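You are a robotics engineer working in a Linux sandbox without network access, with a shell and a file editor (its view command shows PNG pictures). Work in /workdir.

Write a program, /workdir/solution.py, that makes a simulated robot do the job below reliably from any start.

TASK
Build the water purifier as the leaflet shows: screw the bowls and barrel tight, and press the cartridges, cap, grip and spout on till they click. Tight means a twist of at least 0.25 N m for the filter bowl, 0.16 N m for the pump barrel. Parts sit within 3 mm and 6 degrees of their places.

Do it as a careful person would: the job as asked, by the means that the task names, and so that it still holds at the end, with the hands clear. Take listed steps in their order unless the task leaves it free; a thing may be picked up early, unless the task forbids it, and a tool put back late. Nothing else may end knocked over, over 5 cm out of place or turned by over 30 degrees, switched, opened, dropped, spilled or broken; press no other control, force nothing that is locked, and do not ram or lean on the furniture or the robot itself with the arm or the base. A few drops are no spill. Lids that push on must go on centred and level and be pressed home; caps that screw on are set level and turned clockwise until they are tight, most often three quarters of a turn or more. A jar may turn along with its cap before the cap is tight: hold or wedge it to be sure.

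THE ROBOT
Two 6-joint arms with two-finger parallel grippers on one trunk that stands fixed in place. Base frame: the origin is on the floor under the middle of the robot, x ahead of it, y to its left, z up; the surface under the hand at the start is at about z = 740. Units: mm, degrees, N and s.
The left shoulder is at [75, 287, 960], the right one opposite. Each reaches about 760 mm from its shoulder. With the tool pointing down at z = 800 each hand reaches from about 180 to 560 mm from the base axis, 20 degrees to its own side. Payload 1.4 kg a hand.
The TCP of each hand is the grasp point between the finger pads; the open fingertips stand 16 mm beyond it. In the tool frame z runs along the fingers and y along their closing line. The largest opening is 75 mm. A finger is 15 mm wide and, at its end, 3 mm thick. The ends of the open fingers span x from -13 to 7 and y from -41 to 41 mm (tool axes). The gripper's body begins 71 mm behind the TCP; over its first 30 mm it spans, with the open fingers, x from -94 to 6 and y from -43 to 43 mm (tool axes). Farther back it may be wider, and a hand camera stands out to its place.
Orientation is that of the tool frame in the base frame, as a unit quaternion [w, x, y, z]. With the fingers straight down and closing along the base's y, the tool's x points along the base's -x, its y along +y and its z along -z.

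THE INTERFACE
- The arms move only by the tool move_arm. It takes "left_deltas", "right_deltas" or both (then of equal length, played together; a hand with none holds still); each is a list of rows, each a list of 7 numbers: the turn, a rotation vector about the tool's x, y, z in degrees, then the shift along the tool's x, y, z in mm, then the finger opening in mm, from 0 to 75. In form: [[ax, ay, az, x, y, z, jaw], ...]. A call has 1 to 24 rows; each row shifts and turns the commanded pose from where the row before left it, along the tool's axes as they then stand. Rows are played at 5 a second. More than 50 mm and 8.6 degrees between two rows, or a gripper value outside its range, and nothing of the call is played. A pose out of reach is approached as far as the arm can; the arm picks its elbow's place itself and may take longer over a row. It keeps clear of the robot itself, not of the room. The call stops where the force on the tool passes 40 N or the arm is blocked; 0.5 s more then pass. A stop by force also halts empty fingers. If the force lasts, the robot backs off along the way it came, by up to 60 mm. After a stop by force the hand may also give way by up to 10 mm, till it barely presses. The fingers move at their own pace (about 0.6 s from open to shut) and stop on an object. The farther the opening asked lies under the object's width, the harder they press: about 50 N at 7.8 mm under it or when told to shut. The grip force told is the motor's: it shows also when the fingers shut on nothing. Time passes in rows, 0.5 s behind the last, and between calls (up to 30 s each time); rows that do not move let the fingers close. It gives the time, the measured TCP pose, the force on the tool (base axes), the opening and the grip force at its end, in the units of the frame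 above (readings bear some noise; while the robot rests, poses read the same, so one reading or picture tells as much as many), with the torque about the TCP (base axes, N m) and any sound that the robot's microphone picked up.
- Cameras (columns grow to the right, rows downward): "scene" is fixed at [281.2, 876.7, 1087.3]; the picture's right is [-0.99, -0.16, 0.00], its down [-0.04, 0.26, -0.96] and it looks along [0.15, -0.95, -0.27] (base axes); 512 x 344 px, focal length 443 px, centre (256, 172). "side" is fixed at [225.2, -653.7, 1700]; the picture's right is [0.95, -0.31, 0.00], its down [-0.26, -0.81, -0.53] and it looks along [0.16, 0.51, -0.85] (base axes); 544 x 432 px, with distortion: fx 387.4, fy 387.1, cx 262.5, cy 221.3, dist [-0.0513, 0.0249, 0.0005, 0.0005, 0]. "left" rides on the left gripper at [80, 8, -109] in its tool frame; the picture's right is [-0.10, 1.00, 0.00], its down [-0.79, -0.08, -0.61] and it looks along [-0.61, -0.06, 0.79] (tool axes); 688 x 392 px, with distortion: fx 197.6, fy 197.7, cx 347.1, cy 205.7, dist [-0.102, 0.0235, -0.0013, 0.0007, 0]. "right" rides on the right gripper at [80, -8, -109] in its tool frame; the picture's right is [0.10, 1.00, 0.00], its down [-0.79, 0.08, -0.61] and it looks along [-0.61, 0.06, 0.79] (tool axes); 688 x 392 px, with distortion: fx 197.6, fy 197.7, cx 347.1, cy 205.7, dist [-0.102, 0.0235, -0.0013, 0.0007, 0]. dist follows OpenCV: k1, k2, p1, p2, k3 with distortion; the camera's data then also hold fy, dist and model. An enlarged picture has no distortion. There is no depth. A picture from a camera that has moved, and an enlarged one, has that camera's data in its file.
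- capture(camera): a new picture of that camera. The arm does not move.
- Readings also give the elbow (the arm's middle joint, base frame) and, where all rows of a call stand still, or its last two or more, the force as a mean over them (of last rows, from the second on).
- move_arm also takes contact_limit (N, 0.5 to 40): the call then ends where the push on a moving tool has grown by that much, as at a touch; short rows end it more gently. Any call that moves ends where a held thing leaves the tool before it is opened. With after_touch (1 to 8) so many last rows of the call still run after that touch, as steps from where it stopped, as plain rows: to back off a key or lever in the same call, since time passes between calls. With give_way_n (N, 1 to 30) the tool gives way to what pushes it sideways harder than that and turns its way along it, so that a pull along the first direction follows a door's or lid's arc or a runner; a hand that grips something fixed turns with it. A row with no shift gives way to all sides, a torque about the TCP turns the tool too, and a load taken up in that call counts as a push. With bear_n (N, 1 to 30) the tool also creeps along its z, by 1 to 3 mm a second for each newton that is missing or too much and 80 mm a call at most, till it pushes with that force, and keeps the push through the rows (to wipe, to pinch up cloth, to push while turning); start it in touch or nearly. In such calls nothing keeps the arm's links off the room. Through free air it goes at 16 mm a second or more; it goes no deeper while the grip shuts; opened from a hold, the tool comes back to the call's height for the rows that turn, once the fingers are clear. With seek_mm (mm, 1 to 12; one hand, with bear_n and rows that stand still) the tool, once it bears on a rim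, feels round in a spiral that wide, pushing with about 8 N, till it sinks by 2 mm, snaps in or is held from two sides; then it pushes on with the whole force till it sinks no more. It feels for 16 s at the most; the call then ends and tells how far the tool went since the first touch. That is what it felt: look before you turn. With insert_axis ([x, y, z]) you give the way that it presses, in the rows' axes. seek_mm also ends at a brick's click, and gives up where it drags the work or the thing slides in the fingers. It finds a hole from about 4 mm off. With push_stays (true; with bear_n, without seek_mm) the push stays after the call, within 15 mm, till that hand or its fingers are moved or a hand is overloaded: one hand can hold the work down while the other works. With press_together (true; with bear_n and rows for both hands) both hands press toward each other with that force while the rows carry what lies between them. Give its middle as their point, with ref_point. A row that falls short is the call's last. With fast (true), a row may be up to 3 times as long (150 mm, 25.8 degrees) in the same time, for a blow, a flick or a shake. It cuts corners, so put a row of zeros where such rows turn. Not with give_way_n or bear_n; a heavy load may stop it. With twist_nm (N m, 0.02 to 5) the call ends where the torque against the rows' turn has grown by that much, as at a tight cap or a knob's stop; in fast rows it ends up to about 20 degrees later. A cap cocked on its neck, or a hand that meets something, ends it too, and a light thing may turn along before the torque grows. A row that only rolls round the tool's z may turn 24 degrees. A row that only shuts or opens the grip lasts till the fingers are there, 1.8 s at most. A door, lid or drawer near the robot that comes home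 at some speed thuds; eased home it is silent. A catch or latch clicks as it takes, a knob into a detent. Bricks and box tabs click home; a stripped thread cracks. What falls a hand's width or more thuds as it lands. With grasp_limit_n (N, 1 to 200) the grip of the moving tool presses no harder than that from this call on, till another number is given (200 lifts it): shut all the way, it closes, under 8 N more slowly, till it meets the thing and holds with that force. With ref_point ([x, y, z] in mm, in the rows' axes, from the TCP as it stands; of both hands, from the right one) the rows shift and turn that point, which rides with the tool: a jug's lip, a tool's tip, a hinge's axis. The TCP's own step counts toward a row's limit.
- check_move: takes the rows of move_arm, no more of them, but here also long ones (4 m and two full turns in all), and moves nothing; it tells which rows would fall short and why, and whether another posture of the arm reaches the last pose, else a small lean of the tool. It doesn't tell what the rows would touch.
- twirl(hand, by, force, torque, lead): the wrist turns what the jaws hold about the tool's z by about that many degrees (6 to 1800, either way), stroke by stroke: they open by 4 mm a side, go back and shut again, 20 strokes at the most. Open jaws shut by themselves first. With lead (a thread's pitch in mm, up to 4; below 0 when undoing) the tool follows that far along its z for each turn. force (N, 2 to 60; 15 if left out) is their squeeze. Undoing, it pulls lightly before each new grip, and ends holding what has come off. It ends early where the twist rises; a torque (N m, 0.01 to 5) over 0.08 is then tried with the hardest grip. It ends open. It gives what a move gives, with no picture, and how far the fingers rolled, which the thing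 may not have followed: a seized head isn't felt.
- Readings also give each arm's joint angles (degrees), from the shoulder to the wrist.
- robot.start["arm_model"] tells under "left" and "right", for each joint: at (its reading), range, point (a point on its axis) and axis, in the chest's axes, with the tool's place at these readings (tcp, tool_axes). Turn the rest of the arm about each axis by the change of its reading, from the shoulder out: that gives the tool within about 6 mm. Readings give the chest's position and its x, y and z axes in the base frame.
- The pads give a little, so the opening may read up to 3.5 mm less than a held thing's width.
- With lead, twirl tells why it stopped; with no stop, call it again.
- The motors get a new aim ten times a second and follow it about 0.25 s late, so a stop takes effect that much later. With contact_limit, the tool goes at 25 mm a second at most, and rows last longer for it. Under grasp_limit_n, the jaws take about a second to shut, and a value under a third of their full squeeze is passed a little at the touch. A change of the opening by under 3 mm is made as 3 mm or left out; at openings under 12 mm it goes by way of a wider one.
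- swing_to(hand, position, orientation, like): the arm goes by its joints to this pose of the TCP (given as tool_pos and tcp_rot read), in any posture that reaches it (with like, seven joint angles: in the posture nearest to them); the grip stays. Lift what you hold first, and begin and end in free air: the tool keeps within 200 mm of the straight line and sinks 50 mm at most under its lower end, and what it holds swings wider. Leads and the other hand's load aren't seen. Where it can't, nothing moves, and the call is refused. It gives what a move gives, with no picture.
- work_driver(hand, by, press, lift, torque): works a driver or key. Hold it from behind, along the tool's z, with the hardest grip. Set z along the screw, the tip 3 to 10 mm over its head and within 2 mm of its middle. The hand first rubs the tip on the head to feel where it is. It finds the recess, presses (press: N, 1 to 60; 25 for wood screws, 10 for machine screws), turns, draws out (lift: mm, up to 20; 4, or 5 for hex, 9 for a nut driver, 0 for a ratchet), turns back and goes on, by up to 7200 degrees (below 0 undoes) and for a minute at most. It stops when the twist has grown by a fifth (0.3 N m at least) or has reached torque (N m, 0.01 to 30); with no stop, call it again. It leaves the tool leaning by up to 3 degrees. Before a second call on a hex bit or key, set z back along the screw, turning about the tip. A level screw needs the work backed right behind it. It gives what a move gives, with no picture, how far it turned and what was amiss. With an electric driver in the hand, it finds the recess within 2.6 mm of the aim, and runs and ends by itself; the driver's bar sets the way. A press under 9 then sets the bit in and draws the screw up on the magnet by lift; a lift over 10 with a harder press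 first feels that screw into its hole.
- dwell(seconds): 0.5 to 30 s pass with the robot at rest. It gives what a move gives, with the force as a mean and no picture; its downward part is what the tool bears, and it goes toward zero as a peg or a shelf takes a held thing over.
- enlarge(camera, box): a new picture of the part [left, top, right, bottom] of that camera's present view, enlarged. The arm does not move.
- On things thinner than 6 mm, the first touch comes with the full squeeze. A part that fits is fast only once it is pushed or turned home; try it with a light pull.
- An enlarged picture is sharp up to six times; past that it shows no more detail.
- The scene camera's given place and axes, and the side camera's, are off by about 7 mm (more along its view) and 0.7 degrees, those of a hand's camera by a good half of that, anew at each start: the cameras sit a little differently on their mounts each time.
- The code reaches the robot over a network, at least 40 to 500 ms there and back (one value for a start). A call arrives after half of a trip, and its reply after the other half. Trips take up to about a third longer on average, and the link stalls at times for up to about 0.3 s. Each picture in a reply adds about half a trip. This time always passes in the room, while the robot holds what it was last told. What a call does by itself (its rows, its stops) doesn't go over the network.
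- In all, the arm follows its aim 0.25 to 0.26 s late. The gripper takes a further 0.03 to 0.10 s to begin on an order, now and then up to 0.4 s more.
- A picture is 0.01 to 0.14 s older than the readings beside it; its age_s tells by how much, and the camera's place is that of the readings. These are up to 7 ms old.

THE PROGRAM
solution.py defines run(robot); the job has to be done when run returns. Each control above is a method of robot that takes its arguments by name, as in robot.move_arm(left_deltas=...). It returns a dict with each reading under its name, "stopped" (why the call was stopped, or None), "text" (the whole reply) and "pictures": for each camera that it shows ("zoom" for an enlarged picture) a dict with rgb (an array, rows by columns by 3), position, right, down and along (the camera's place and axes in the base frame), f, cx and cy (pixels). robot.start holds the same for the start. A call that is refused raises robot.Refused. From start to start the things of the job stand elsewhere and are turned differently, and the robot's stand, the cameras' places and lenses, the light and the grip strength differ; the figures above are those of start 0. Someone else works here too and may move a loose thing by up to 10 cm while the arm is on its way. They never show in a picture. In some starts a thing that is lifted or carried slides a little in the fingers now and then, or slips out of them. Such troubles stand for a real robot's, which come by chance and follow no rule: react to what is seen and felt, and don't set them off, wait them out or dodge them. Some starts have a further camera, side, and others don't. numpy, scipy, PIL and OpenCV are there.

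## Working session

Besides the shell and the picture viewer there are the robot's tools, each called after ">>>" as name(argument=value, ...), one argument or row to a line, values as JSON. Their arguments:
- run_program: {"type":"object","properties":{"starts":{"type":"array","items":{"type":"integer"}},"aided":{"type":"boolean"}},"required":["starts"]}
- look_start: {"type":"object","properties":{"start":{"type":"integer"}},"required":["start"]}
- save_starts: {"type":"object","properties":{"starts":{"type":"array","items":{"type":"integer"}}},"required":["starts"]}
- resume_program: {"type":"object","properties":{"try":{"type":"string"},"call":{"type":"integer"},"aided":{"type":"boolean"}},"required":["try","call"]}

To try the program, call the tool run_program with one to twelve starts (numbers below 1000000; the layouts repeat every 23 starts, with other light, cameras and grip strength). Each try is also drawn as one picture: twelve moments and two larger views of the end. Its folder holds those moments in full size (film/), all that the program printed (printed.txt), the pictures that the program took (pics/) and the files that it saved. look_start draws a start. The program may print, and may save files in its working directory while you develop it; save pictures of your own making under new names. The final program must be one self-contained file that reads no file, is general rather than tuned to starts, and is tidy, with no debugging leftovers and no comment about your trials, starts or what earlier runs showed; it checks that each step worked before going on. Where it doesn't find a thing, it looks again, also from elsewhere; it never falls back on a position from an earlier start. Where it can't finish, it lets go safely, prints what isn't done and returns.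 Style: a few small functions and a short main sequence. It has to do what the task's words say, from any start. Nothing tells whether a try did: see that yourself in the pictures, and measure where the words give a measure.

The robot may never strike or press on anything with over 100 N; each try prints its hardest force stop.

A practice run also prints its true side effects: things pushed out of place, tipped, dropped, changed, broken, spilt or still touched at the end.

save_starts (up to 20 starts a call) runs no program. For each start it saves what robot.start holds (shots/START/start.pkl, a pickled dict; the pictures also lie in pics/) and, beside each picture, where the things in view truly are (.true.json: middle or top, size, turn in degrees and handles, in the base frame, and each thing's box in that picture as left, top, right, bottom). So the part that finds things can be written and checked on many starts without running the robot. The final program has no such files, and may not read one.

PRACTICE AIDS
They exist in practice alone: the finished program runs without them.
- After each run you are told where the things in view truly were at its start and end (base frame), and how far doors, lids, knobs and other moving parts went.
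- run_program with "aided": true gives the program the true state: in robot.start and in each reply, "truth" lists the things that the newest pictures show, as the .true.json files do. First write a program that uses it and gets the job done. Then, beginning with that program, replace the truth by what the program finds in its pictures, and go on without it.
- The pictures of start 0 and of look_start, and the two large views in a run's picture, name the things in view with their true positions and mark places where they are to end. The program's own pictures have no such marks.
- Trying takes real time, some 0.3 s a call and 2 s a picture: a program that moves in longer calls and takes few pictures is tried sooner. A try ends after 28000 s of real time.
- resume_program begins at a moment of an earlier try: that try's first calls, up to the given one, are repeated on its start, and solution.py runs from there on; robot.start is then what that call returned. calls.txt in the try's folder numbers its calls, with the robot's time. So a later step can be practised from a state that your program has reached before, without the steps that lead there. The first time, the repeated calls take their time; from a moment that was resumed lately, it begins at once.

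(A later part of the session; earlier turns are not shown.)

```bash
cd /workdir; ls; wc -l src/*.py; cat dev/build.sh; cat src/a_head.py src/c_parts.py
```

```text
dev
pics
runs
shots
solution.py
src
start0
tmp
   82 src/a_head.py
  176 src/b_shapes.py
   56 src/c_parts.py
  117 src/c_view.py
  191 src/d_arm.py
  106 src/e_calib.py
   93 src/f_bench.py
  113 src/g_find.py
  121 src/h_plan.py
   98 src/i_hands.py
  192 src/j_fit.py
   12 src/k_main.py
 1357 total
#!/bin/sh
cat /workdir/src/[a-z]_*.py > /workdir/dev/core.py
echo '

def note(*a, **k): pass' >> /workdir/dev/core.py
"""Builds the water purifier with two soft arms and their hand cameras.

All poses are 4x4 matrices in mm, in the frame of the purifier's base: the origin lies on the table under
its middle, y points to its pump end and z up. A part's own z runs from its lower end to its upper end.
"""
import collections
import copy
import itertools

import cv2
import numpy as np
from numpy.linalg import inv, norm
from scipy.optimize import least_squares
from scipy.spatial.transform import Rotation


class Failed(Exception):
    """A step did not work."""


class Lost(Failed):
    """The part is no longer in the fingers."""


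# ---------------------------------------------------------------- geometry

X, Y, Z = np.eye(3)


def unit(v):
    return v / (norm(v, axis=-1, keepdims=True) + 1e-12)


def rot(axis, degrees):
    """Turn(s) about the axis x, y or z."""
    a = np.radians(degrees)
    T = np.tile(np.eye(4), np.shape(a) + (1, 1))
    i, j = {'x': (1, 2), 'y': (2, 0), 'z': (0, 1)}[axis]
    T[..., i, i] = T[..., j, j] = np.cos(a)
    T[..., j, i], T[..., i, j] = np.sin(a), -np.sin(a)
    return T


def shift(x=0, y=0, z=0):
    p = np.stack(np.broadcast_arrays(x, y, z), -1)
    T = np.tile(np.eye(4), p.shape[:-1] + (1, 1))
    T[..., :3, 3] = p
    return T


def frame(rotation, position):
    T = shift(*position)
    T[:3, :3] = rotation.as_matrix()
    return T


def apply(T, points):
    return np.asarray(points, float) @ np.swapaxes(T[..., :3, :3], -1, -2) + (T[:3, 3] if T.ndim == 2 else T[..., None, :3, 3])


def twist(w, centre=np.zeros(3)):
    """The motion that turns by the rotation vector w[:3] about the centre and shifts by w[3:]."""
    R = Rotation.from_rotvec(w[:3], degrees=True)
    return frame(R, centre - R.apply(centre) + w[3:])


def untwist(T, centre=np.zeros(3)):
    return np.r_[Rotation.from_matrix(T[:3, :3]).as_rotvec(degrees=True), apply(T, centre) - centre]


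def angle(a, b):
    return np.degrees(np.arccos(np.clip((unit(a) * unit(b)).sum(-1), -1, 1)))


def azimuth(v):
    return np.degrees(np.arctan2(v[..., 1], v[..., 0]))


def wrap(degrees):
    return (degrees + 180) % 360 - 180


# ---------------------------------------------------------------- the parts

TILTS, SPINS = np.r_[-145:50:10, 50, 54, 58, 65:130:10, 130:146:5], np.arange(0, 360, 9)


def lying(height, slope=0, spin=0):
    return shift(z=height) @ rot('y', 90 + slope) @ rot('z', spin)


def within(points, solids, margin=0):
    """Whether any of the points (of each set) is inside one of the solids."""
    depths = points @ solids[..., :3].reshape(-1, 3).T + solids[..., 3].ravel()
    return (depths.reshape(*points.shape[:-1], *solids.shape[:2]).max(-1) < margin).any((-1, -2))


class Part:
    """A loose part, where it is (pose) and where it belongs (seat).

    rests: how it may rest on the table. holds: where to grip it (height, width, depth between the fingers, way off its axis).
    mark: a stretch of its length, and by how much that is lighter or rougher than the same stretch at its other end.
    fill: the share of its outline that has its colour. entry: how far over its seat it first meets it.
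    """

    def __init__(self, name, shape, colour, seat, entry, rests, holds, mark=None, fill=1., keyed=False, squeeze=200, torque=0):
        self.name, self.shape, self.colour, self.seat, self.entry, self.torque = name, shape, colour, seat, entry, torque
        self.mark, self.fill, self.keyed, self.squeeze = mark, fill, keyed, squeeze
        self.pose, self.last_seen, self.placed, self.fitted = None, None, False, False
        self.rests = [shift(*-apply(rest, shape.middle)[:2]) @ rest for rest in rests]
        self.heights, self.widths, self.depths, aside = np.transpose([(*hold, 0)[:4] for hold in holds])
        self.grasps = (shift(z=self.heights[:, None, None]) @ rot('z', SPINS) @ rot('y', 180 - TILTS[:, None])
                       @ shift(2.8 - .3 * self.depths, aside, -self.depths)[:, None, None])
        self.clear = np.array([[~within(apply(inv(row), shape.skin), hand_solids(width + 4)) for row in rows]
                               for rows, width in zip(self.grasps, self.widths)])

    @property
    def middle(self):
        return apply(self.pose, self.shape.middle)


def purifier_parts():
    """The parts in the order of the leaflet."""
    upright, bosses = np.eye(4), (SEDIMENT, CARBON)
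    return [*(Part('seal', SEAL, 'red', boss @ shift(z=22), 4, [shift(z=10), upright], [(2, 5.4, 13, y) for y in (-23.8, 23.8)], fill=.35, squeeze=20) for boss in bosses),
            *(Part(f'{name} cartridge', cartridge(material), 'grey', boss @ shift(z=18.2), 10, [lying(16.5), upright],
                   [(66, 32.5, 6), (68, 32.5, 12), (40, 32.5, 8), (12, 32.5, 12)], (5, 13, cue, contrast))
              for name, material, boss, cue, contrast in (('sediment', WHITE, SEDIMENT, 'rough', -.42), ('carbon', BLACK, CARBON, 'light', .4))),
            *(Part('bowl', BOWL, 'blue', boss @ shift(z=4), 94, [lying(27), upright], [(88, 54, 2), (90, 54, 12), (55, 54, 7), (14, 54, 12)],
                   (76, 98, 'rough', .25), torque=.25) for boss in bosses),
            Part('barrel', BARREL, 'grey', PUMP, 14, [lying(16.2), upright], [(85, 32.5, 6), (88, 32.5, 12), (50, 32.5, 8), (12, 32.5, 12)], (62, 78, 'light', -.17), torque=.16),
            Part('piston', PISTON, 'red', PUMP @ shift(z=14.2), 86, [shift(z=4), lying(11, 3.4)], [(112, 7.8, 6)], fill=.12),
            Part('cap', CAP, 'grey', PUMP @ shift(z=90), 50, [upright], [(10, 42, 12)]),
            Part('grip', GRIP, 'red', PUMP @ shift(z=125), 14, [upright], [(22, 42, 6), (24, 42, 12)]),
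            Part('spout', SPOUT, 'brass', OUT @ rot('z', -90), 18, [lying(10, 0, -83), lying(10, 0, 83)], [(29, 20, 9), (29, 20, 12), (74, 8.6, 4)],
                 fill=.4, keyed=True)]
```

```bash
cd /workdir; cat src/d_arm.py src/f_bench.py
```

```text
# ---------------------------------------------------------------- arms

LOW, HIGH = np.array([-100, -80, 32, -84, -84, -114]), np.array([100, 112, 165, 84, 84, 114])
FOREARM, CRANK = np.hypot(60, 245), np.degrees(np.arctan2(60, 245))
FRICTION = np.array([.28, .6, .22, .22, .42, .35])
STIFFNESS = np.array([80, 80, 80, 10, 10, 10])
FLEX = .05
TABLE = 740
OPEN = 75


def links(side, q):
    """The poses of elbow, wrist and tool in the robot's frame for the joint angles q."""
    q = np.moveaxis(q, -1, 0)
    elbow = shift(60, 300 * side, 960) @ rot('z', q[0]) @ shift(20) @ rot('y', q[1]) @ shift(z=264) @ rot('y', q[2])
    wrist = elbow @ shift(-60, 0, 245) @ rot('y', q[3]) @ shift(z=74)
    return elbow, wrist, wrist @ rot('x', q[4]) @ rot('z', q[5]) @ shift(44, 0, 166.3)


def forward(side, q):
    return links(side, q)[2]


def inverse(side, T):
    """The joint angles for the tool's pose in the robot's frame; NaN where it is out of reach."""
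    wrist = (T @ [-44, 0, -166.3, 1])[..., :3] - [60, 300 * side, 960]
    M = rot('z', -azimuth(wrist)) @ T
    pitch = np.radians((np.degrees(np.arctan2(M[..., 0, 2], M[..., 2, 2])) + 40) % 360 - 40)
    r, z = np.hypot(wrist[..., 0], wrist[..., 1]) - 20 - 74 * np.sin(pitch), wrist[..., 2] - 74 * np.cos(pitch)
    with np.errstate(invalid='ignore'):
        bend = np.arccos((r * r + z * z - 264 ** 2 - FOREARM ** 2) / (2 * 264 * FOREARM))
    lift = np.arctan2(r, z) - np.arctan2(FOREARM * np.sin(bend), 264 + FOREARM * np.cos(bend))
    q = [np.radians(azimuth(wrist)), lift, bend, pitch - lift - bend,
         np.arcsin(np.clip(-M[..., 1, 2], -1, 1)), np.arctan2(M[..., 1, 0], M[..., 1, 1])]
    return np.degrees(np.stack(q, -1)) + [0, 0, CRANK, -CRANK, 0, 0]


def camera_pose(picture):
    return frame(Rotation.from_matrix(np.transpose([picture[k] for k in ('right', 'down', 'along')])), picture['position'])


def straight(a, b):
    """Poses along the straight way from a to b."""
    w = untwist(b @ inv(a), a[:3, 3])
    n = int(max(norm(w[:3]) / 4, norm(w[3:]) / 8)) + 1
    return np.array([twist(w * k / n, a[:3, 3]) @ a for k in range(1, n + 1)])


class Arm:
    """One arm: turns its readings into true poses and drives it against the friction of its joints."""

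    def __init__(self, robot, name):
        self.robot, self.name, self.side = robot, name, 1 if name == 'left' else -1
        self.offset, self.sag, self.stand = np.zeros(6), np.zeros(3), np.array([-530., 0, -TABLE])
        self.fix, self.jaw, self.part, self.hold = np.eye(4), OPEN, None, None
        self.read(robot.start)
        self.aim, self.lead, self.lens = self.q, np.zeros(6), robot.start['pictures'][name]
        self.mount = self.told_mount = inv(forward(self.side, self.q)) @ camera_pose(self.lens)

    def read(self, reply):
        w, x, y, z = reply[self.name + '_tcp_rot']
        self.q = inverse(self.side, frame(Rotation.from_quat([x, y, z, w]), reply[self.name + '_tool_pos']))
        self.gap, self.force = reply[self.name + '_finger_gap'], np.array(reply[self.name + '_contact_force'])
        self.torque = np.array(reply[self.name + '_ft_torque'])
        self.heard = reply['text'].partition('heard:')[2].partition('\n')[0]

    def error(self, q):
        """By how much the joints truly stand beyond their readings."""
        levers = np.sin(np.radians(np.cumsum(q[..., 1:4], -1))) * [1, 1, .8]
        error = np.zeros_like(q) + self.offset
        error[..., 1:4] += self.sag * np.cumsum(levers[..., ::-1], -1)[..., ::-1]
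        return error

    def pose_at(self, q):
        return self.fix @ shift(*self.stand) @ forward(self.side, q + self.error(q))

    @property
    def pose(self):
        return self.pose_at(self.q)

    @property
    def droop(self):
        """How far the tool hangs below its aim."""
        return (self.pose_at(self.aim - self.lead) - self.pose)[2, 3]

    @property
    def shoulder(self):
        return self.stand + [60, 300 * self.side, 960]

    def joints(self, T):
        """The readings at which the tool truly has that pose."""
        q = inverse(self.side, inv(self.fix @ shift(*self.stand)) @ T)
        return q - self.error(q - self.offset)

    def room(self, T):
        """Degrees left to the nearest joint limit at that pose; below zero where it is out of reach."""
        q = self.joints(T)
        return np.nan_to_num(np.minimum(q - LOW, HIGH - q).min(-1), nan=-99)

    def send(self, aims, **options):
        """Plays rows that take the arm's aim through these joint angles."""
        poses = forward(self.side, np.vstack([self.aim, *aims]))
        rows = [[*map(float, untwist(inv(a) @ b)), float(self.jaw)] for a, b in zip(poses, poses[1:])]
        reply = self.robot.move_arm(**{self.name + '_deltas': rows}, **options)
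        self.read(reply)
        self.aim = self.q if reply['stopped'] else aims[-1]
        if self.part and self.gap < 2:
            raise Lost(f'the {self.part.name} slipped out of the fingers')
        return reply

    def follow(self, path, pace=30, free=True, **options):
        """Goes along a path of joint readings at about pace mm a row; a free arm also makes up for its droop."""
        path = np.vstack([self.q, *path])
        if np.isnan(path).any():
            raise Failed(f'the {self.name} arm cannot reach there')
        poses = forward(self.side, path)
        turns = Rotation.from_matrix((inv(poses[:-1]) @ poses[1:])[:, :3, :3]).magnitude()
        lengths = np.r_[0, np.cumsum(np.maximum(norm(np.diff(poses[:, :3, 3], axis=0), axis=1), 320 * turns))]
        n = int(lengths[-1] / pace) + 2
        marks = lengths[-1] * np.clip((np.arange(n + 1) - .5) / (n - 1), 0, 1)
        steps = np.transpose([np.interp(marks, lengths, column) for column in path.T])
        aims, bias = [], (self.aim - self.q - self.lead) * free
        for before, q in zip(steps, steps[1:]):
            self.lead = np.clip(self.lead + 8 * (q - before), -FRICTION, FRICTION)
            aims.append(q + self.lead + bias)
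        for k in range(0, len(aims), 24):
            reply = self.send(aims[k:k + 24], **options)
            if reply['stopped']:
                break
        return reply

    def move(self, T, pace=20, **options):
        """Takes the tool straight to a pose."""
        return self.follow(self.joints(straight(self.pose, T)), pace, **options)

    def land(self, T, point):
        """Comes down to a pose with all joints sliding, the one way in which the arm stops twice at about the same place."""
        turns = 3 * unit(np.array(list(itertools.product((-1, -.4, .4, 1), repeat=3))))
        q = self.joints(np.array([[twist(share * np.r_[turn, 15 * Z], point) @ T for share in (1, .5, 0)] for turn in turns]))
        slides = (q[:, 0] - q[:, 2]) / FRICTION
        merit = abs(slides[:, :5]).min(1) + 9 * (slides[:, 0] > 0) + 3 * (slides[:, :5] * self.lead[:5] < 0).sum(1) / 5
        return checked(self, self.follow(q[np.nan_to_num(merit).argmax()], 5))

    def strain(self, q, point, force, torque=np.zeros(3)):
        """How far the aim must lie beyond q for the tool to push and twist so at that point (N, N m)."""
        motions = np.array([untwist(T, point) for T in self.pose_at(q + .01 * np.eye(6)) @ inv(self.pose_at(q))]) * 100
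        return np.degrees((motions[:, :3] @ torque + np.degrees(motions[:, 3:]) @ force / 1000) / STIFFNESS)

    def lean(self, aim, **options):
        if np.isnan(aim).any():
            raise Failed(f'the {self.name} arm cannot reach there')
        return self.send(np.linspace(self.aim, aim, 3 + int(abs(aim - self.aim).sum() / 5))[1:], **options)

    def push(self, T, point, most, rise=2.5):
        """Takes the tool straight down to T, against up to so many N, and eases off. Tells whether something clicked."""
        bias, force = self.aim - self.q, 0
        left = untwist(self.pose @ inv(T), point)[5]
        for _ in range(60):
            q = self.joints(shift(z=left - 3) @ T)
            strain = self.strain(q, point, -force * Z)
            reply = self.lean(q + bias + (1 + FLEX) * strain)
            here, clicked = self.q - FLEX * strain * (not reply['stopped']), 'snap' in self.heard or 'click' in self.heard
            before, left = left, untwist(self.pose_at(here) @ inv(T), point)[5]
            note('push', F=force, left=left, at=untwist(self.pose_at(here) @ inv(T), point)[:5], read=self.force)
            if clicked or reply['stopped'] or left < 0 or force == most and before - left < .7:
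                break
            force = np.clip(force + rise * np.clip(1 - (before - left) / 2.5, -2, 1), 0, most)
        self.lean(here + bias)
        return clicked

    def grip(self, jaw, **options):
        self.jaw = jaw
        return self.send([self.aim], **options)

    def look(self, points=None):
        """An enlarged picture that holds these points, or all that lies before the fingers."""
        height, width = self.lens['rgb'].shape[:2]
        centre, box = np.array([self.lens['cx'], self.lens['cy']]), np.array([width / 4, 0, width * 3 / 4, height / 2])
        if points is not None:
            p = apply(inv(self.pose @ self.mount), points)
            p = np.clip(p[:, :2] / np.maximum(p[:, 2:], 1), -1.3, 1.3)
            r2 = (p ** 2).sum(1, keepdims=True)
            pixels = centre + self.lens['f'] * p * (1 + self.lens['dist'][0] * r2 + self.lens['dist'][1] * r2 ** 2)
            half = np.maximum(np.ptp(pixels, axis=0) / 2 + 5, np.array([width, height]) / 12)
            middle = np.clip((pixels.min(0) + pixels.max(0)) / 2, half, [width, height] - half)
            box = np.clip(np.r_[middle - half, middle + half], 0, [width, height] * 2)
        picture = self.robot.enlarge(camera=self.name, box=[int(b) for b in box])['pictures']['zoom']
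        self.q = inverse(self.side, camera_pose(picture) @ inv(self.told_mount))
        return View(picture, self.pose @ self.mount, hand_solids(self.gap)[:3] @ self.mount)


# ---------------------------------------------------------------- free ways

class Relief:
    """The heights of all that stands on the table, grown sideways by several margins."""
    MARGINS, CORNER, CELL = np.array([2, 6, 10, 16]), np.array([-600, -900]), 2

    def __init__(self, things):
        heights = np.zeros((900, 520), np.float32)
        for points in sorted((apply(pose, piece.skin) for shape, pose in things for piece in shape.pieces), key=lambda p: p[:, 2].max()):
            cv2.fillConvexPoly(heights, cv2.convexHull(self.cells(points)), points[:, 2].max())
        self.heights = np.array([cv2.dilate(heights, cv2.getStructuringElement(cv2.MORPH_ELLIPSE, (m + 1, m + 1))) for m in self.MARGINS])

    def cells(self, points):
        return np.clip(np.int32((points[..., :2] - self.CORNER) / self.CELL + .5), 0, [519, 899]).astype(np.int32)

    def clearance(self, points):
        """About how far each set of points keeps from everything, up to the widest margin."""
        x, y = np.moveaxis(self.cells(points), -1, 0)
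        over = (points[..., 2] - self.heights[:, y, x]).min(-1).T
        return np.maximum(over, [-np.inf, *self.MARGINS[:-1]]).min(-1).clip(max=self.MARGINS[-1])


class Bench:
    """The two arms and all that is known to be on the table."""

    def __init__(self, robot):
        self.arms, self.parts = [Arm(robot, 'left'), Arm(robot, 'right')], purifier_parts()
        self.fixtures, self.rng = [(BASE, np.eye(4))], np.random.default_rng(0)

    def missing(self):
        return [part for part in self.parts if part.pose is None and part not in [arm.part for arm in self.arms]]

    def things(self, but=None):
        return self.fixtures + [(part.shape, part.pose) for part in self.parts if part.pose is not None and part is not but]

    def solids(self, but=None):
        return np.vstack([shape.solids @ inv(pose) for shape, pose in self.things(but)])

    def relief(self, but=None, more=()):
        return Relief([*self.things(but), *more, (PLINTH, shift(*self.arms[0].stand[:2]))])

    def distance(self, points):
        """How far the points are from the nearer shoulder."""
        return np.min([norm(points[..., :2] - arm.shoulder[:2], axis=-1) for arm in self.arms], 0)


PLINTH = Shape(Box((-100, -435, 0), (172, 435, 125), GREY))
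FOREARM_POINTS = Cylinder(42, 120, 265, GREY, shift(x=-60)).points(24)
WRIST_POINTS = Cylinder(36, -105, 36, GREY, rot('y', 90)).points(24)


def clearances(arm, relief, poses, gap):
    """How far the fingers, and the rest of the arm, keep from everything at these poses of the tool."""
    elbow, wrist, tool = links(arm.side, arm.joints(poses))
    rest = np.hstack([apply(poses, HAND_POINTS), apply(poses @ inv(tool) @ elbow, FOREARM_POINTS),
                      apply(poses @ inv(tool) @ wrist, WRIST_POINTS)])
    return relief.clearance(apply(poses, finger_points(gap))), relief.clearance(rest)


def travel(bench, arm, goal):
    """Takes the hand up, across by the joints and down to the goal, clear of everything; the other arm makes way."""
    other = bench.arms[arm.side > 0]
    if other.part is None and abs(other.q - parking(other)).max() > 10 and abs(arm.q - parking(arm)).max() < 10:
        travel(bench, other, other.pose_at(parking(other)))
    arm.fix = np.eye(4)
    relief, here = bench.relief(), arm.pose

    def gaps(poses):
        load = [relief.clearance(apply(poses @ arm.hold, arm.part.shape.skin))] if arm.part else []
        return np.min([*clearances(arm, relief, poses, arm.jaw), *load], 0)

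    def exits(T):
        """Ways up from a pose into the free, leaning toward the shoulder where the reach is short."""
        inward = unit((arm.shoulder - T[:3, 3]) * [1, 1, 0])
        ways = [straight(T, shift(*z * (Z + lean * inward)) @ T) for z in range(0, 241, 30) for lean in (0, .5, 1.2)[:3 if z else 1]]
        ways = [(way[-1], gaps(way)) for way in ways if arm.room(way[-1]) > 0]
        return [end for end, gap in ways if gap[-1] > 15 and gap.min() >= gap[0] - 1]

    ends = sorted(itertools.product(exits(here), exits(goal)), key=lambda ends: norm((ends[0] - here)[:3, 3]) + norm((ends[1] - goal)[:3, 3]))
    for via, (a, b) in itertools.product(([], [parking(arm)], [parking(arm) * [0, 1, 1, 0, 0, 0]]), ends):
        stops = [arm.joints(a), *via, arm.joints(b)]
        across = np.vstack([np.linspace(p, q, 24) for p, q in zip(stops, stops[1:])])
        if gaps(arm.pose_at(across)).min() > 15:
            return checked(arm, arm.follow([arm.joints(straight(here, a)), across, arm.joints(straight(b, goal))], 30))
    raise Failed(f'the {arm.name} arm has no free way')


def checked(arm, reply):
    if reply['stopped']:
        raise Failed(f'the {arm.name} arm was stopped: {reply["stopped"]}')
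    return reply
```

```bash
cd /workdir; cat src/h_plan.py src/i_hands.py
```

```text
# ---------------------------------------------------------------- planning the grasps

HOVER, SLACK = 50, 14


def tool_costs(arm, relief, tools, gap, lift=HOVER, slope=.2):
    """What it costs to come down to each of these poses of the tool; infinite where the arm can't.

    slope: how far the fingers' closing line may be off the level.
    """
    costs = np.full(tools.shape[:-2], np.inf)
    able = (tools[..., 2, 2] < -.1) & (abs(tools[..., 2, 1]) < slope)
    able[able] = np.minimum(arm.room(tools[able]), arm.room(shift(z=lift) @ tools[able])) > 1
    if able.any():
        fingers, rest = clearances(arm, relief, tools[able], min(gap, OPEN))
        cost = 1 + 3 / arm.room(tools[able]) + 8 / (fingers + 3).clip(.1) + 10 / rest.clip(.1) + 4 * tools[able][:, 2, 1] ** 2
        costs[able] = np.where((fingers > -2) & (rest > 3), cost, np.inf)
    return costs


def grasp_costs(arm, relief, part, pose, lift=HOVER):
    """The costs of all grasps of the part at that pose."""
    costs = np.full(part.clear.shape, np.inf)
    for hold, clear in enumerate(part.clear):
        costs[hold, clear] = tool_costs(arm, relief, pose @ part.grasps[hold, clear], part.widths[hold] + SLACK, lift) + part.depths[hold] / 8
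    return costs


def fitting_costs(part, grasps):
    """A slanting hand, high on the part, sees and reaches best when the part is fitted."""
    tilt = np.degrees(np.arctan2(-grasps[..., 2, 0], -grasps[..., 2, 2]))
    height = (part.heights.max() - grasps[..., 2, 3]).clip(0)
    return np.where((tilt > 8) & (tilt < 56), ((tilt - 32) / 14) ** 2 + height / 20, np.inf)


def any_spin(part, costs):
    """A round part may be turned about its axis as one likes."""
    return costs if part.keyed else costs.min(-1, keepdims=True) + 0 * SPINS


def resting_places(bench, relief, part, count=40):
    """Free places on the table, within easy reach, to set the part down on."""
    places = []
    for _ in range(2000):
        rest = part.rests[bench.rng.integers(len(part.rests))]
        spot = bench.arms[0].stand[:2] + bench.rng.uniform([290, -420], [500, 420])
        pose = shift(*spot) @ rot('z', bench.rng.uniform(0, 360)) @ rest
        points = apply(pose, part.shape.skin)
        if len(places) < count and points[:, 2].min() < 2 and relief.clearance(points * [1, 1, 0] + 17 * Z) >= 16:
            places.append(pose)
    return places


class Plan:
    """The cheapest ways to a part's seat, by way of resting places where the grasp has to change.

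    onward: for each arm and grasp, the cost of the rest of the way. from_there: the same for each of the places.
    """

    def __init__(self, bench, part, relief):
        self.part, self.relief, self.places = part, relief, resting_places(bench, relief, part)
        seat = np.min([[grasp_costs(arm, relief, part, part.seat @ rot('z', spin), part.entry + 12) + abs(spin) / 30 for arm in bench.arms]
                       for spin in (range(-135, 136, 15) if part.keyed else [0])], 0) + fitting_costs(part, part.grasps)
        costs = np.array([[grasp_costs(arm, relief, part, pose) for arm in bench.arms] for pose in self.places])
        self.onward = any_spin(part, seat + 8 / (np.isfinite(seat).sum(-1, keepdims=True) + 1))
        for _ in range(3):
            self.from_there = (costs + self.onward).min((1, 2, 3, 4))
            self.onward = np.minimum(self.onward, (any_spin(part, costs).T + self.from_there).T.min(0))

    def first_grasp(self, arms, relief):
        """The best way to pick the part up: cost, arm, grasp, opening, and how far askew the fingers shut."""
        part, ways = self.part, []
        kinds = [(0, SLACK), (0, SLACK / 2)] + [(askew, OPEN) for askew in (20, -20, 35, -35, 50, -50) if abs(part.pose[2, 2]) < .5]
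        for (arm, onward), (askew, slack), hold in itertools.product(zip(arms, self.onward), kinds, range(len(part.widths))):
            pose, gap = turned(part, hold, askew), min(part.widths[hold] + slack, OPEN)
            able = part.clear[hold] & np.isfinite(onward[hold])
            tools = pose @ part.grasps[hold, able]
            costs = tool_costs(arm, relief, tools, gap, slope=.85) + onward[hold, able]
            if askew:
                near = np.isfinite(costs)
                costs[near] += np.where(within(apply(inv(tools[near]) @ part.pose, part.shape.skin), hand_solids(gap), 2.5), np.inf, 0)
                costs += 0 if relief.clearance(apply(pose, part.shape.skin) + 3 * Z) > 0 else np.inf
            if len(costs):
                extra = part.depths[hold] / 8 + (3 + abs(askew) / 8 if askew else SLACK / slack)
                ways.append(Grasp(costs.min() + extra, arm, hold, part.grasps[hold, able][costs.argmin()], gap, askew))
        return min(ways, key=lambda way: way.cost)

    def next_stop(self, arm, may_fit=True):
        """Where the held part had best go: whether to its seat, and the part's pose there."""
        part, spins, gap = self.part, np.arange(-180, 180, 5), arm.gap + SLACK
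        poses = np.array([part.seat, *self.places])[:, None] @ rot('z', spins)
        costs = np.r_[tool_costs(arm, self.relief, poses[:1] @ inv(arm.hold), gap, part.entry + 12) + fitting_costs(part, inv(arm.hold)),
                      tool_costs(arm, self.relief, poses[1:] @ inv(arm.hold), gap) + self.from_there[:, None]]
        if part.keyed:
            costs[0] += np.where(abs(spins) > 135, np.inf, abs(spins) / 30)
            costs[1:, spins != 0] = np.inf
        costs[0] += 0 if may_fit else np.inf
        best = np.unravel_index(costs.argmin(), costs.shape)
        if np.isinf(costs[best]):
            raise Failed(f'the {part.name} is held so that it can go nowhere')
        return best[0] == 0, poses[best]


Grasp = collections.namedtuple('Grasp', 'cost arm hold tool gap askew')


def turned(part, hold, askew):
    """The part's pose once the fingers, shutting askew, have turned it about the place of their hold."""
    return twist([0, 0, askew, 0, 0, 0], apply(part.pose, part.heights[hold] * Z)) @ part.pose


def turning_grasp(bench, part, turn):
    """The grasp of a part that stands on its place with which it can be taken through the most of that turn."""
    relief = bench.relief(part)
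    costs = np.array([[grasp_costs(arm, relief, part, part.pose @ rot('z', spin), 8 if spin else HOVER) for arm in bench.arms]
                      for spin in np.linspace(0, turn, 2 + int(abs(turn) / 10))])
    costs = costs[0] + np.maximum.accumulate(costs).clip(max=60).mean(0) + fitting_costs(part, part.grasps)
    arm, hold, *rest = np.unravel_index(costs.argmin(), costs.shape)
    return Grasp(costs.min(), bench.arms[arm], hold, part.grasps[hold][tuple(rest)], min(part.widths[hold] + SLACK, OPEN), 0)


# ---------------------------------------------------------------- picking up and setting down

def box_round(shape, pose, margin):
    points = apply(pose, shape.skin)
    return np.vstack([points[::3] + margin * way for way in (X, Y, Z, -X, -Y, -Z)])


def look_again(bench, arm, part):
    """Measures from close by where the resting part is; gives how far off it was, or marks it as missing."""
    view = arm.look(box_round(part.shape, part.pose, 18)).behind(bench.solids(but=part))
    yaws = (0,) if abs(part.pose[2, 2]) > .9 else (-14, -7, 0, 7, 14)
    guesses = search(part.shape, [twist([0, 0, yaw, 0, 0, 0], part.middle) @ part.pose for yaw in yaws], view, 20)
    pose, score = max((judged(part, guess, view) for guess in guesses), key=lambda f: f[1])
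    note('look_again', view, part.shape, pose, score=score, off=untwist(pose @ inv(part.pose), part.middle))
    if score < .2:
        hint, part.pose = part.middle, None
        survey(bench, hint)
        return np.inf
    off, part.pose = norm(apply(pose, part.shape.skin) - apply(part.pose, part.shape.skin), axis=1).max(), pose
    return off


def measure_hold(arm, view=None):
    """Measures how the held part sits between the fingers; gives the share of its edges that are met."""
    view = copy.copy(view or arm.look(box_round(arm.part.shape, arm.pose @ arm.hold, 8)))
    view.pose, before = arm.mount, arm.hold
    stays = fit(arm.part.shape, before, [view], [.3, 1, .3, .6, .3, .6], 6, False)
    slid = [fit(arm.part.shape, twist([0, turn, 0, x, 0, z]) @ before, [view], [1, 3, 1, 3, .6, 3], 12, False)
            for turn, x, z in ((0, 0, 0), (0, -5, 0), (0, 5, 0), (0, 0, -5), (0, 0, 5), (-7, 0, 0), (7, 0, 0))]
    arm.hold, met = max([(stays[0], stays[1] + .06), *slid], key=lambda f: f[1])
    note('hold', view, arm.part.shape, arm.hold, met=met, off=untwist(arm.hold @ inv(before), apply(before, np.zeros(3))))
    return met


def take(bench, part, grasp, look):
    """Grips the part; False where a look shows it elsewhere than was thought."""
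    note('grasp', part=part.name, cost=grasp.cost, arm=grasp.arm.name, hold=grasp.hold, askew=grasp.askew, gap=grasp.gap,
         tilt=np.degrees(np.arctan2(-grasp.tool[2, 0], -grasp.tool[2, 2])))
    if np.isinf(grasp.cost):
        raise Failed(f'the {part.name} cannot be reached')
    arm, arm.jaw = grasp.arm, grasp.gap
    travel(bench, arm, shift(z=HOVER) @ turned(part, grasp.hold, grasp.askew) @ grasp.tool)
    if look(bench, arm, part) > 16:
        return False
    tool = turned(part, grasp.hold, grasp.askew) @ grasp.tool
    arm.move(shift(z=35) @ tool @ shift(z=-12))
    arm.move(shift(z=8) @ tool @ shift(z=-10), 10)
    if look(bench, arm, part) > 16:
        return False
    tool = turned(part, grasp.hold, grasp.askew) @ grasp.tool
    reply = arm.move(tool, 6)
    note('at grasp', off=untwist(inv(tool) @ arm.pose), stopped=reply['stopped'])
    if reply['stopped'] or norm((arm.pose - tool)[:3, 3]) > 9:
        raise Failed(f'the hand does not get down to the {part.name}')
    arm.part, arm.hold = part, inv(arm.pose) @ turned(part, grasp.hold, grasp.askew)
    arm.hold[1, 3] -= (arm.hold @ grasp.tool)[1, 3]
    part.pose = None
    arm.grip(0, grasp_limit_n=part.squeeze)
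    note('gripped', gap=arm.gap, width=part.widths[grasp.hold])
    return True


def let_go(arm, pose):
    """Opens the fingers and lifts the hand off the part, which stays at that pose."""
    arm.part.pose, arm.part = pose, None
    arm.grip(min(arm.gap + SLACK + 2, OPEN))
    arm.move(shift(z=HOVER) @ arm.pose, 12)


def set_down(bench, arm, pose):
    travel(bench, arm, shift(z=25) @ pose @ inv(arm.hold))
    measure_hold(arm)
    arm.move(shift(z=6) @ pose @ inv(arm.hold), 10)
    arm.push(shift(z=-4) @ pose @ inv(arm.hold), pose[:3, 3], 1)
    note('set down', off=untwist(inv(pose) @ arm.pose @ arm.hold))
    let_go(arm, pose)


def bring(bench, part):
    """Takes the part, by way of the table where the grasp has to change, to over its seat.

    Gives the arm and the seat, turned to suit that arm.
    """
    for _ in range(8):
        plan = Plan(bench, part, bench.relief(part))
        grasp = plan.first_grasp(bench.arms, plan.relief)
        arm = grasp.arm
        if take(bench, part, grasp, look_again):
            checked(arm, arm.move(shift(z=HOVER) @ arm.pose, 12))
            measure_hold(arm)
            to_seat, pose = plan.next_stop(arm)
            if to_seat:
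                travel(bench, arm, shift(z=part.entry + 18) @ pose @ inv(arm.hold))
                return arm, pose
            set_down(bench, arm, pose)
    raise Failed(f'the {part.name} could not be got hold of')
```

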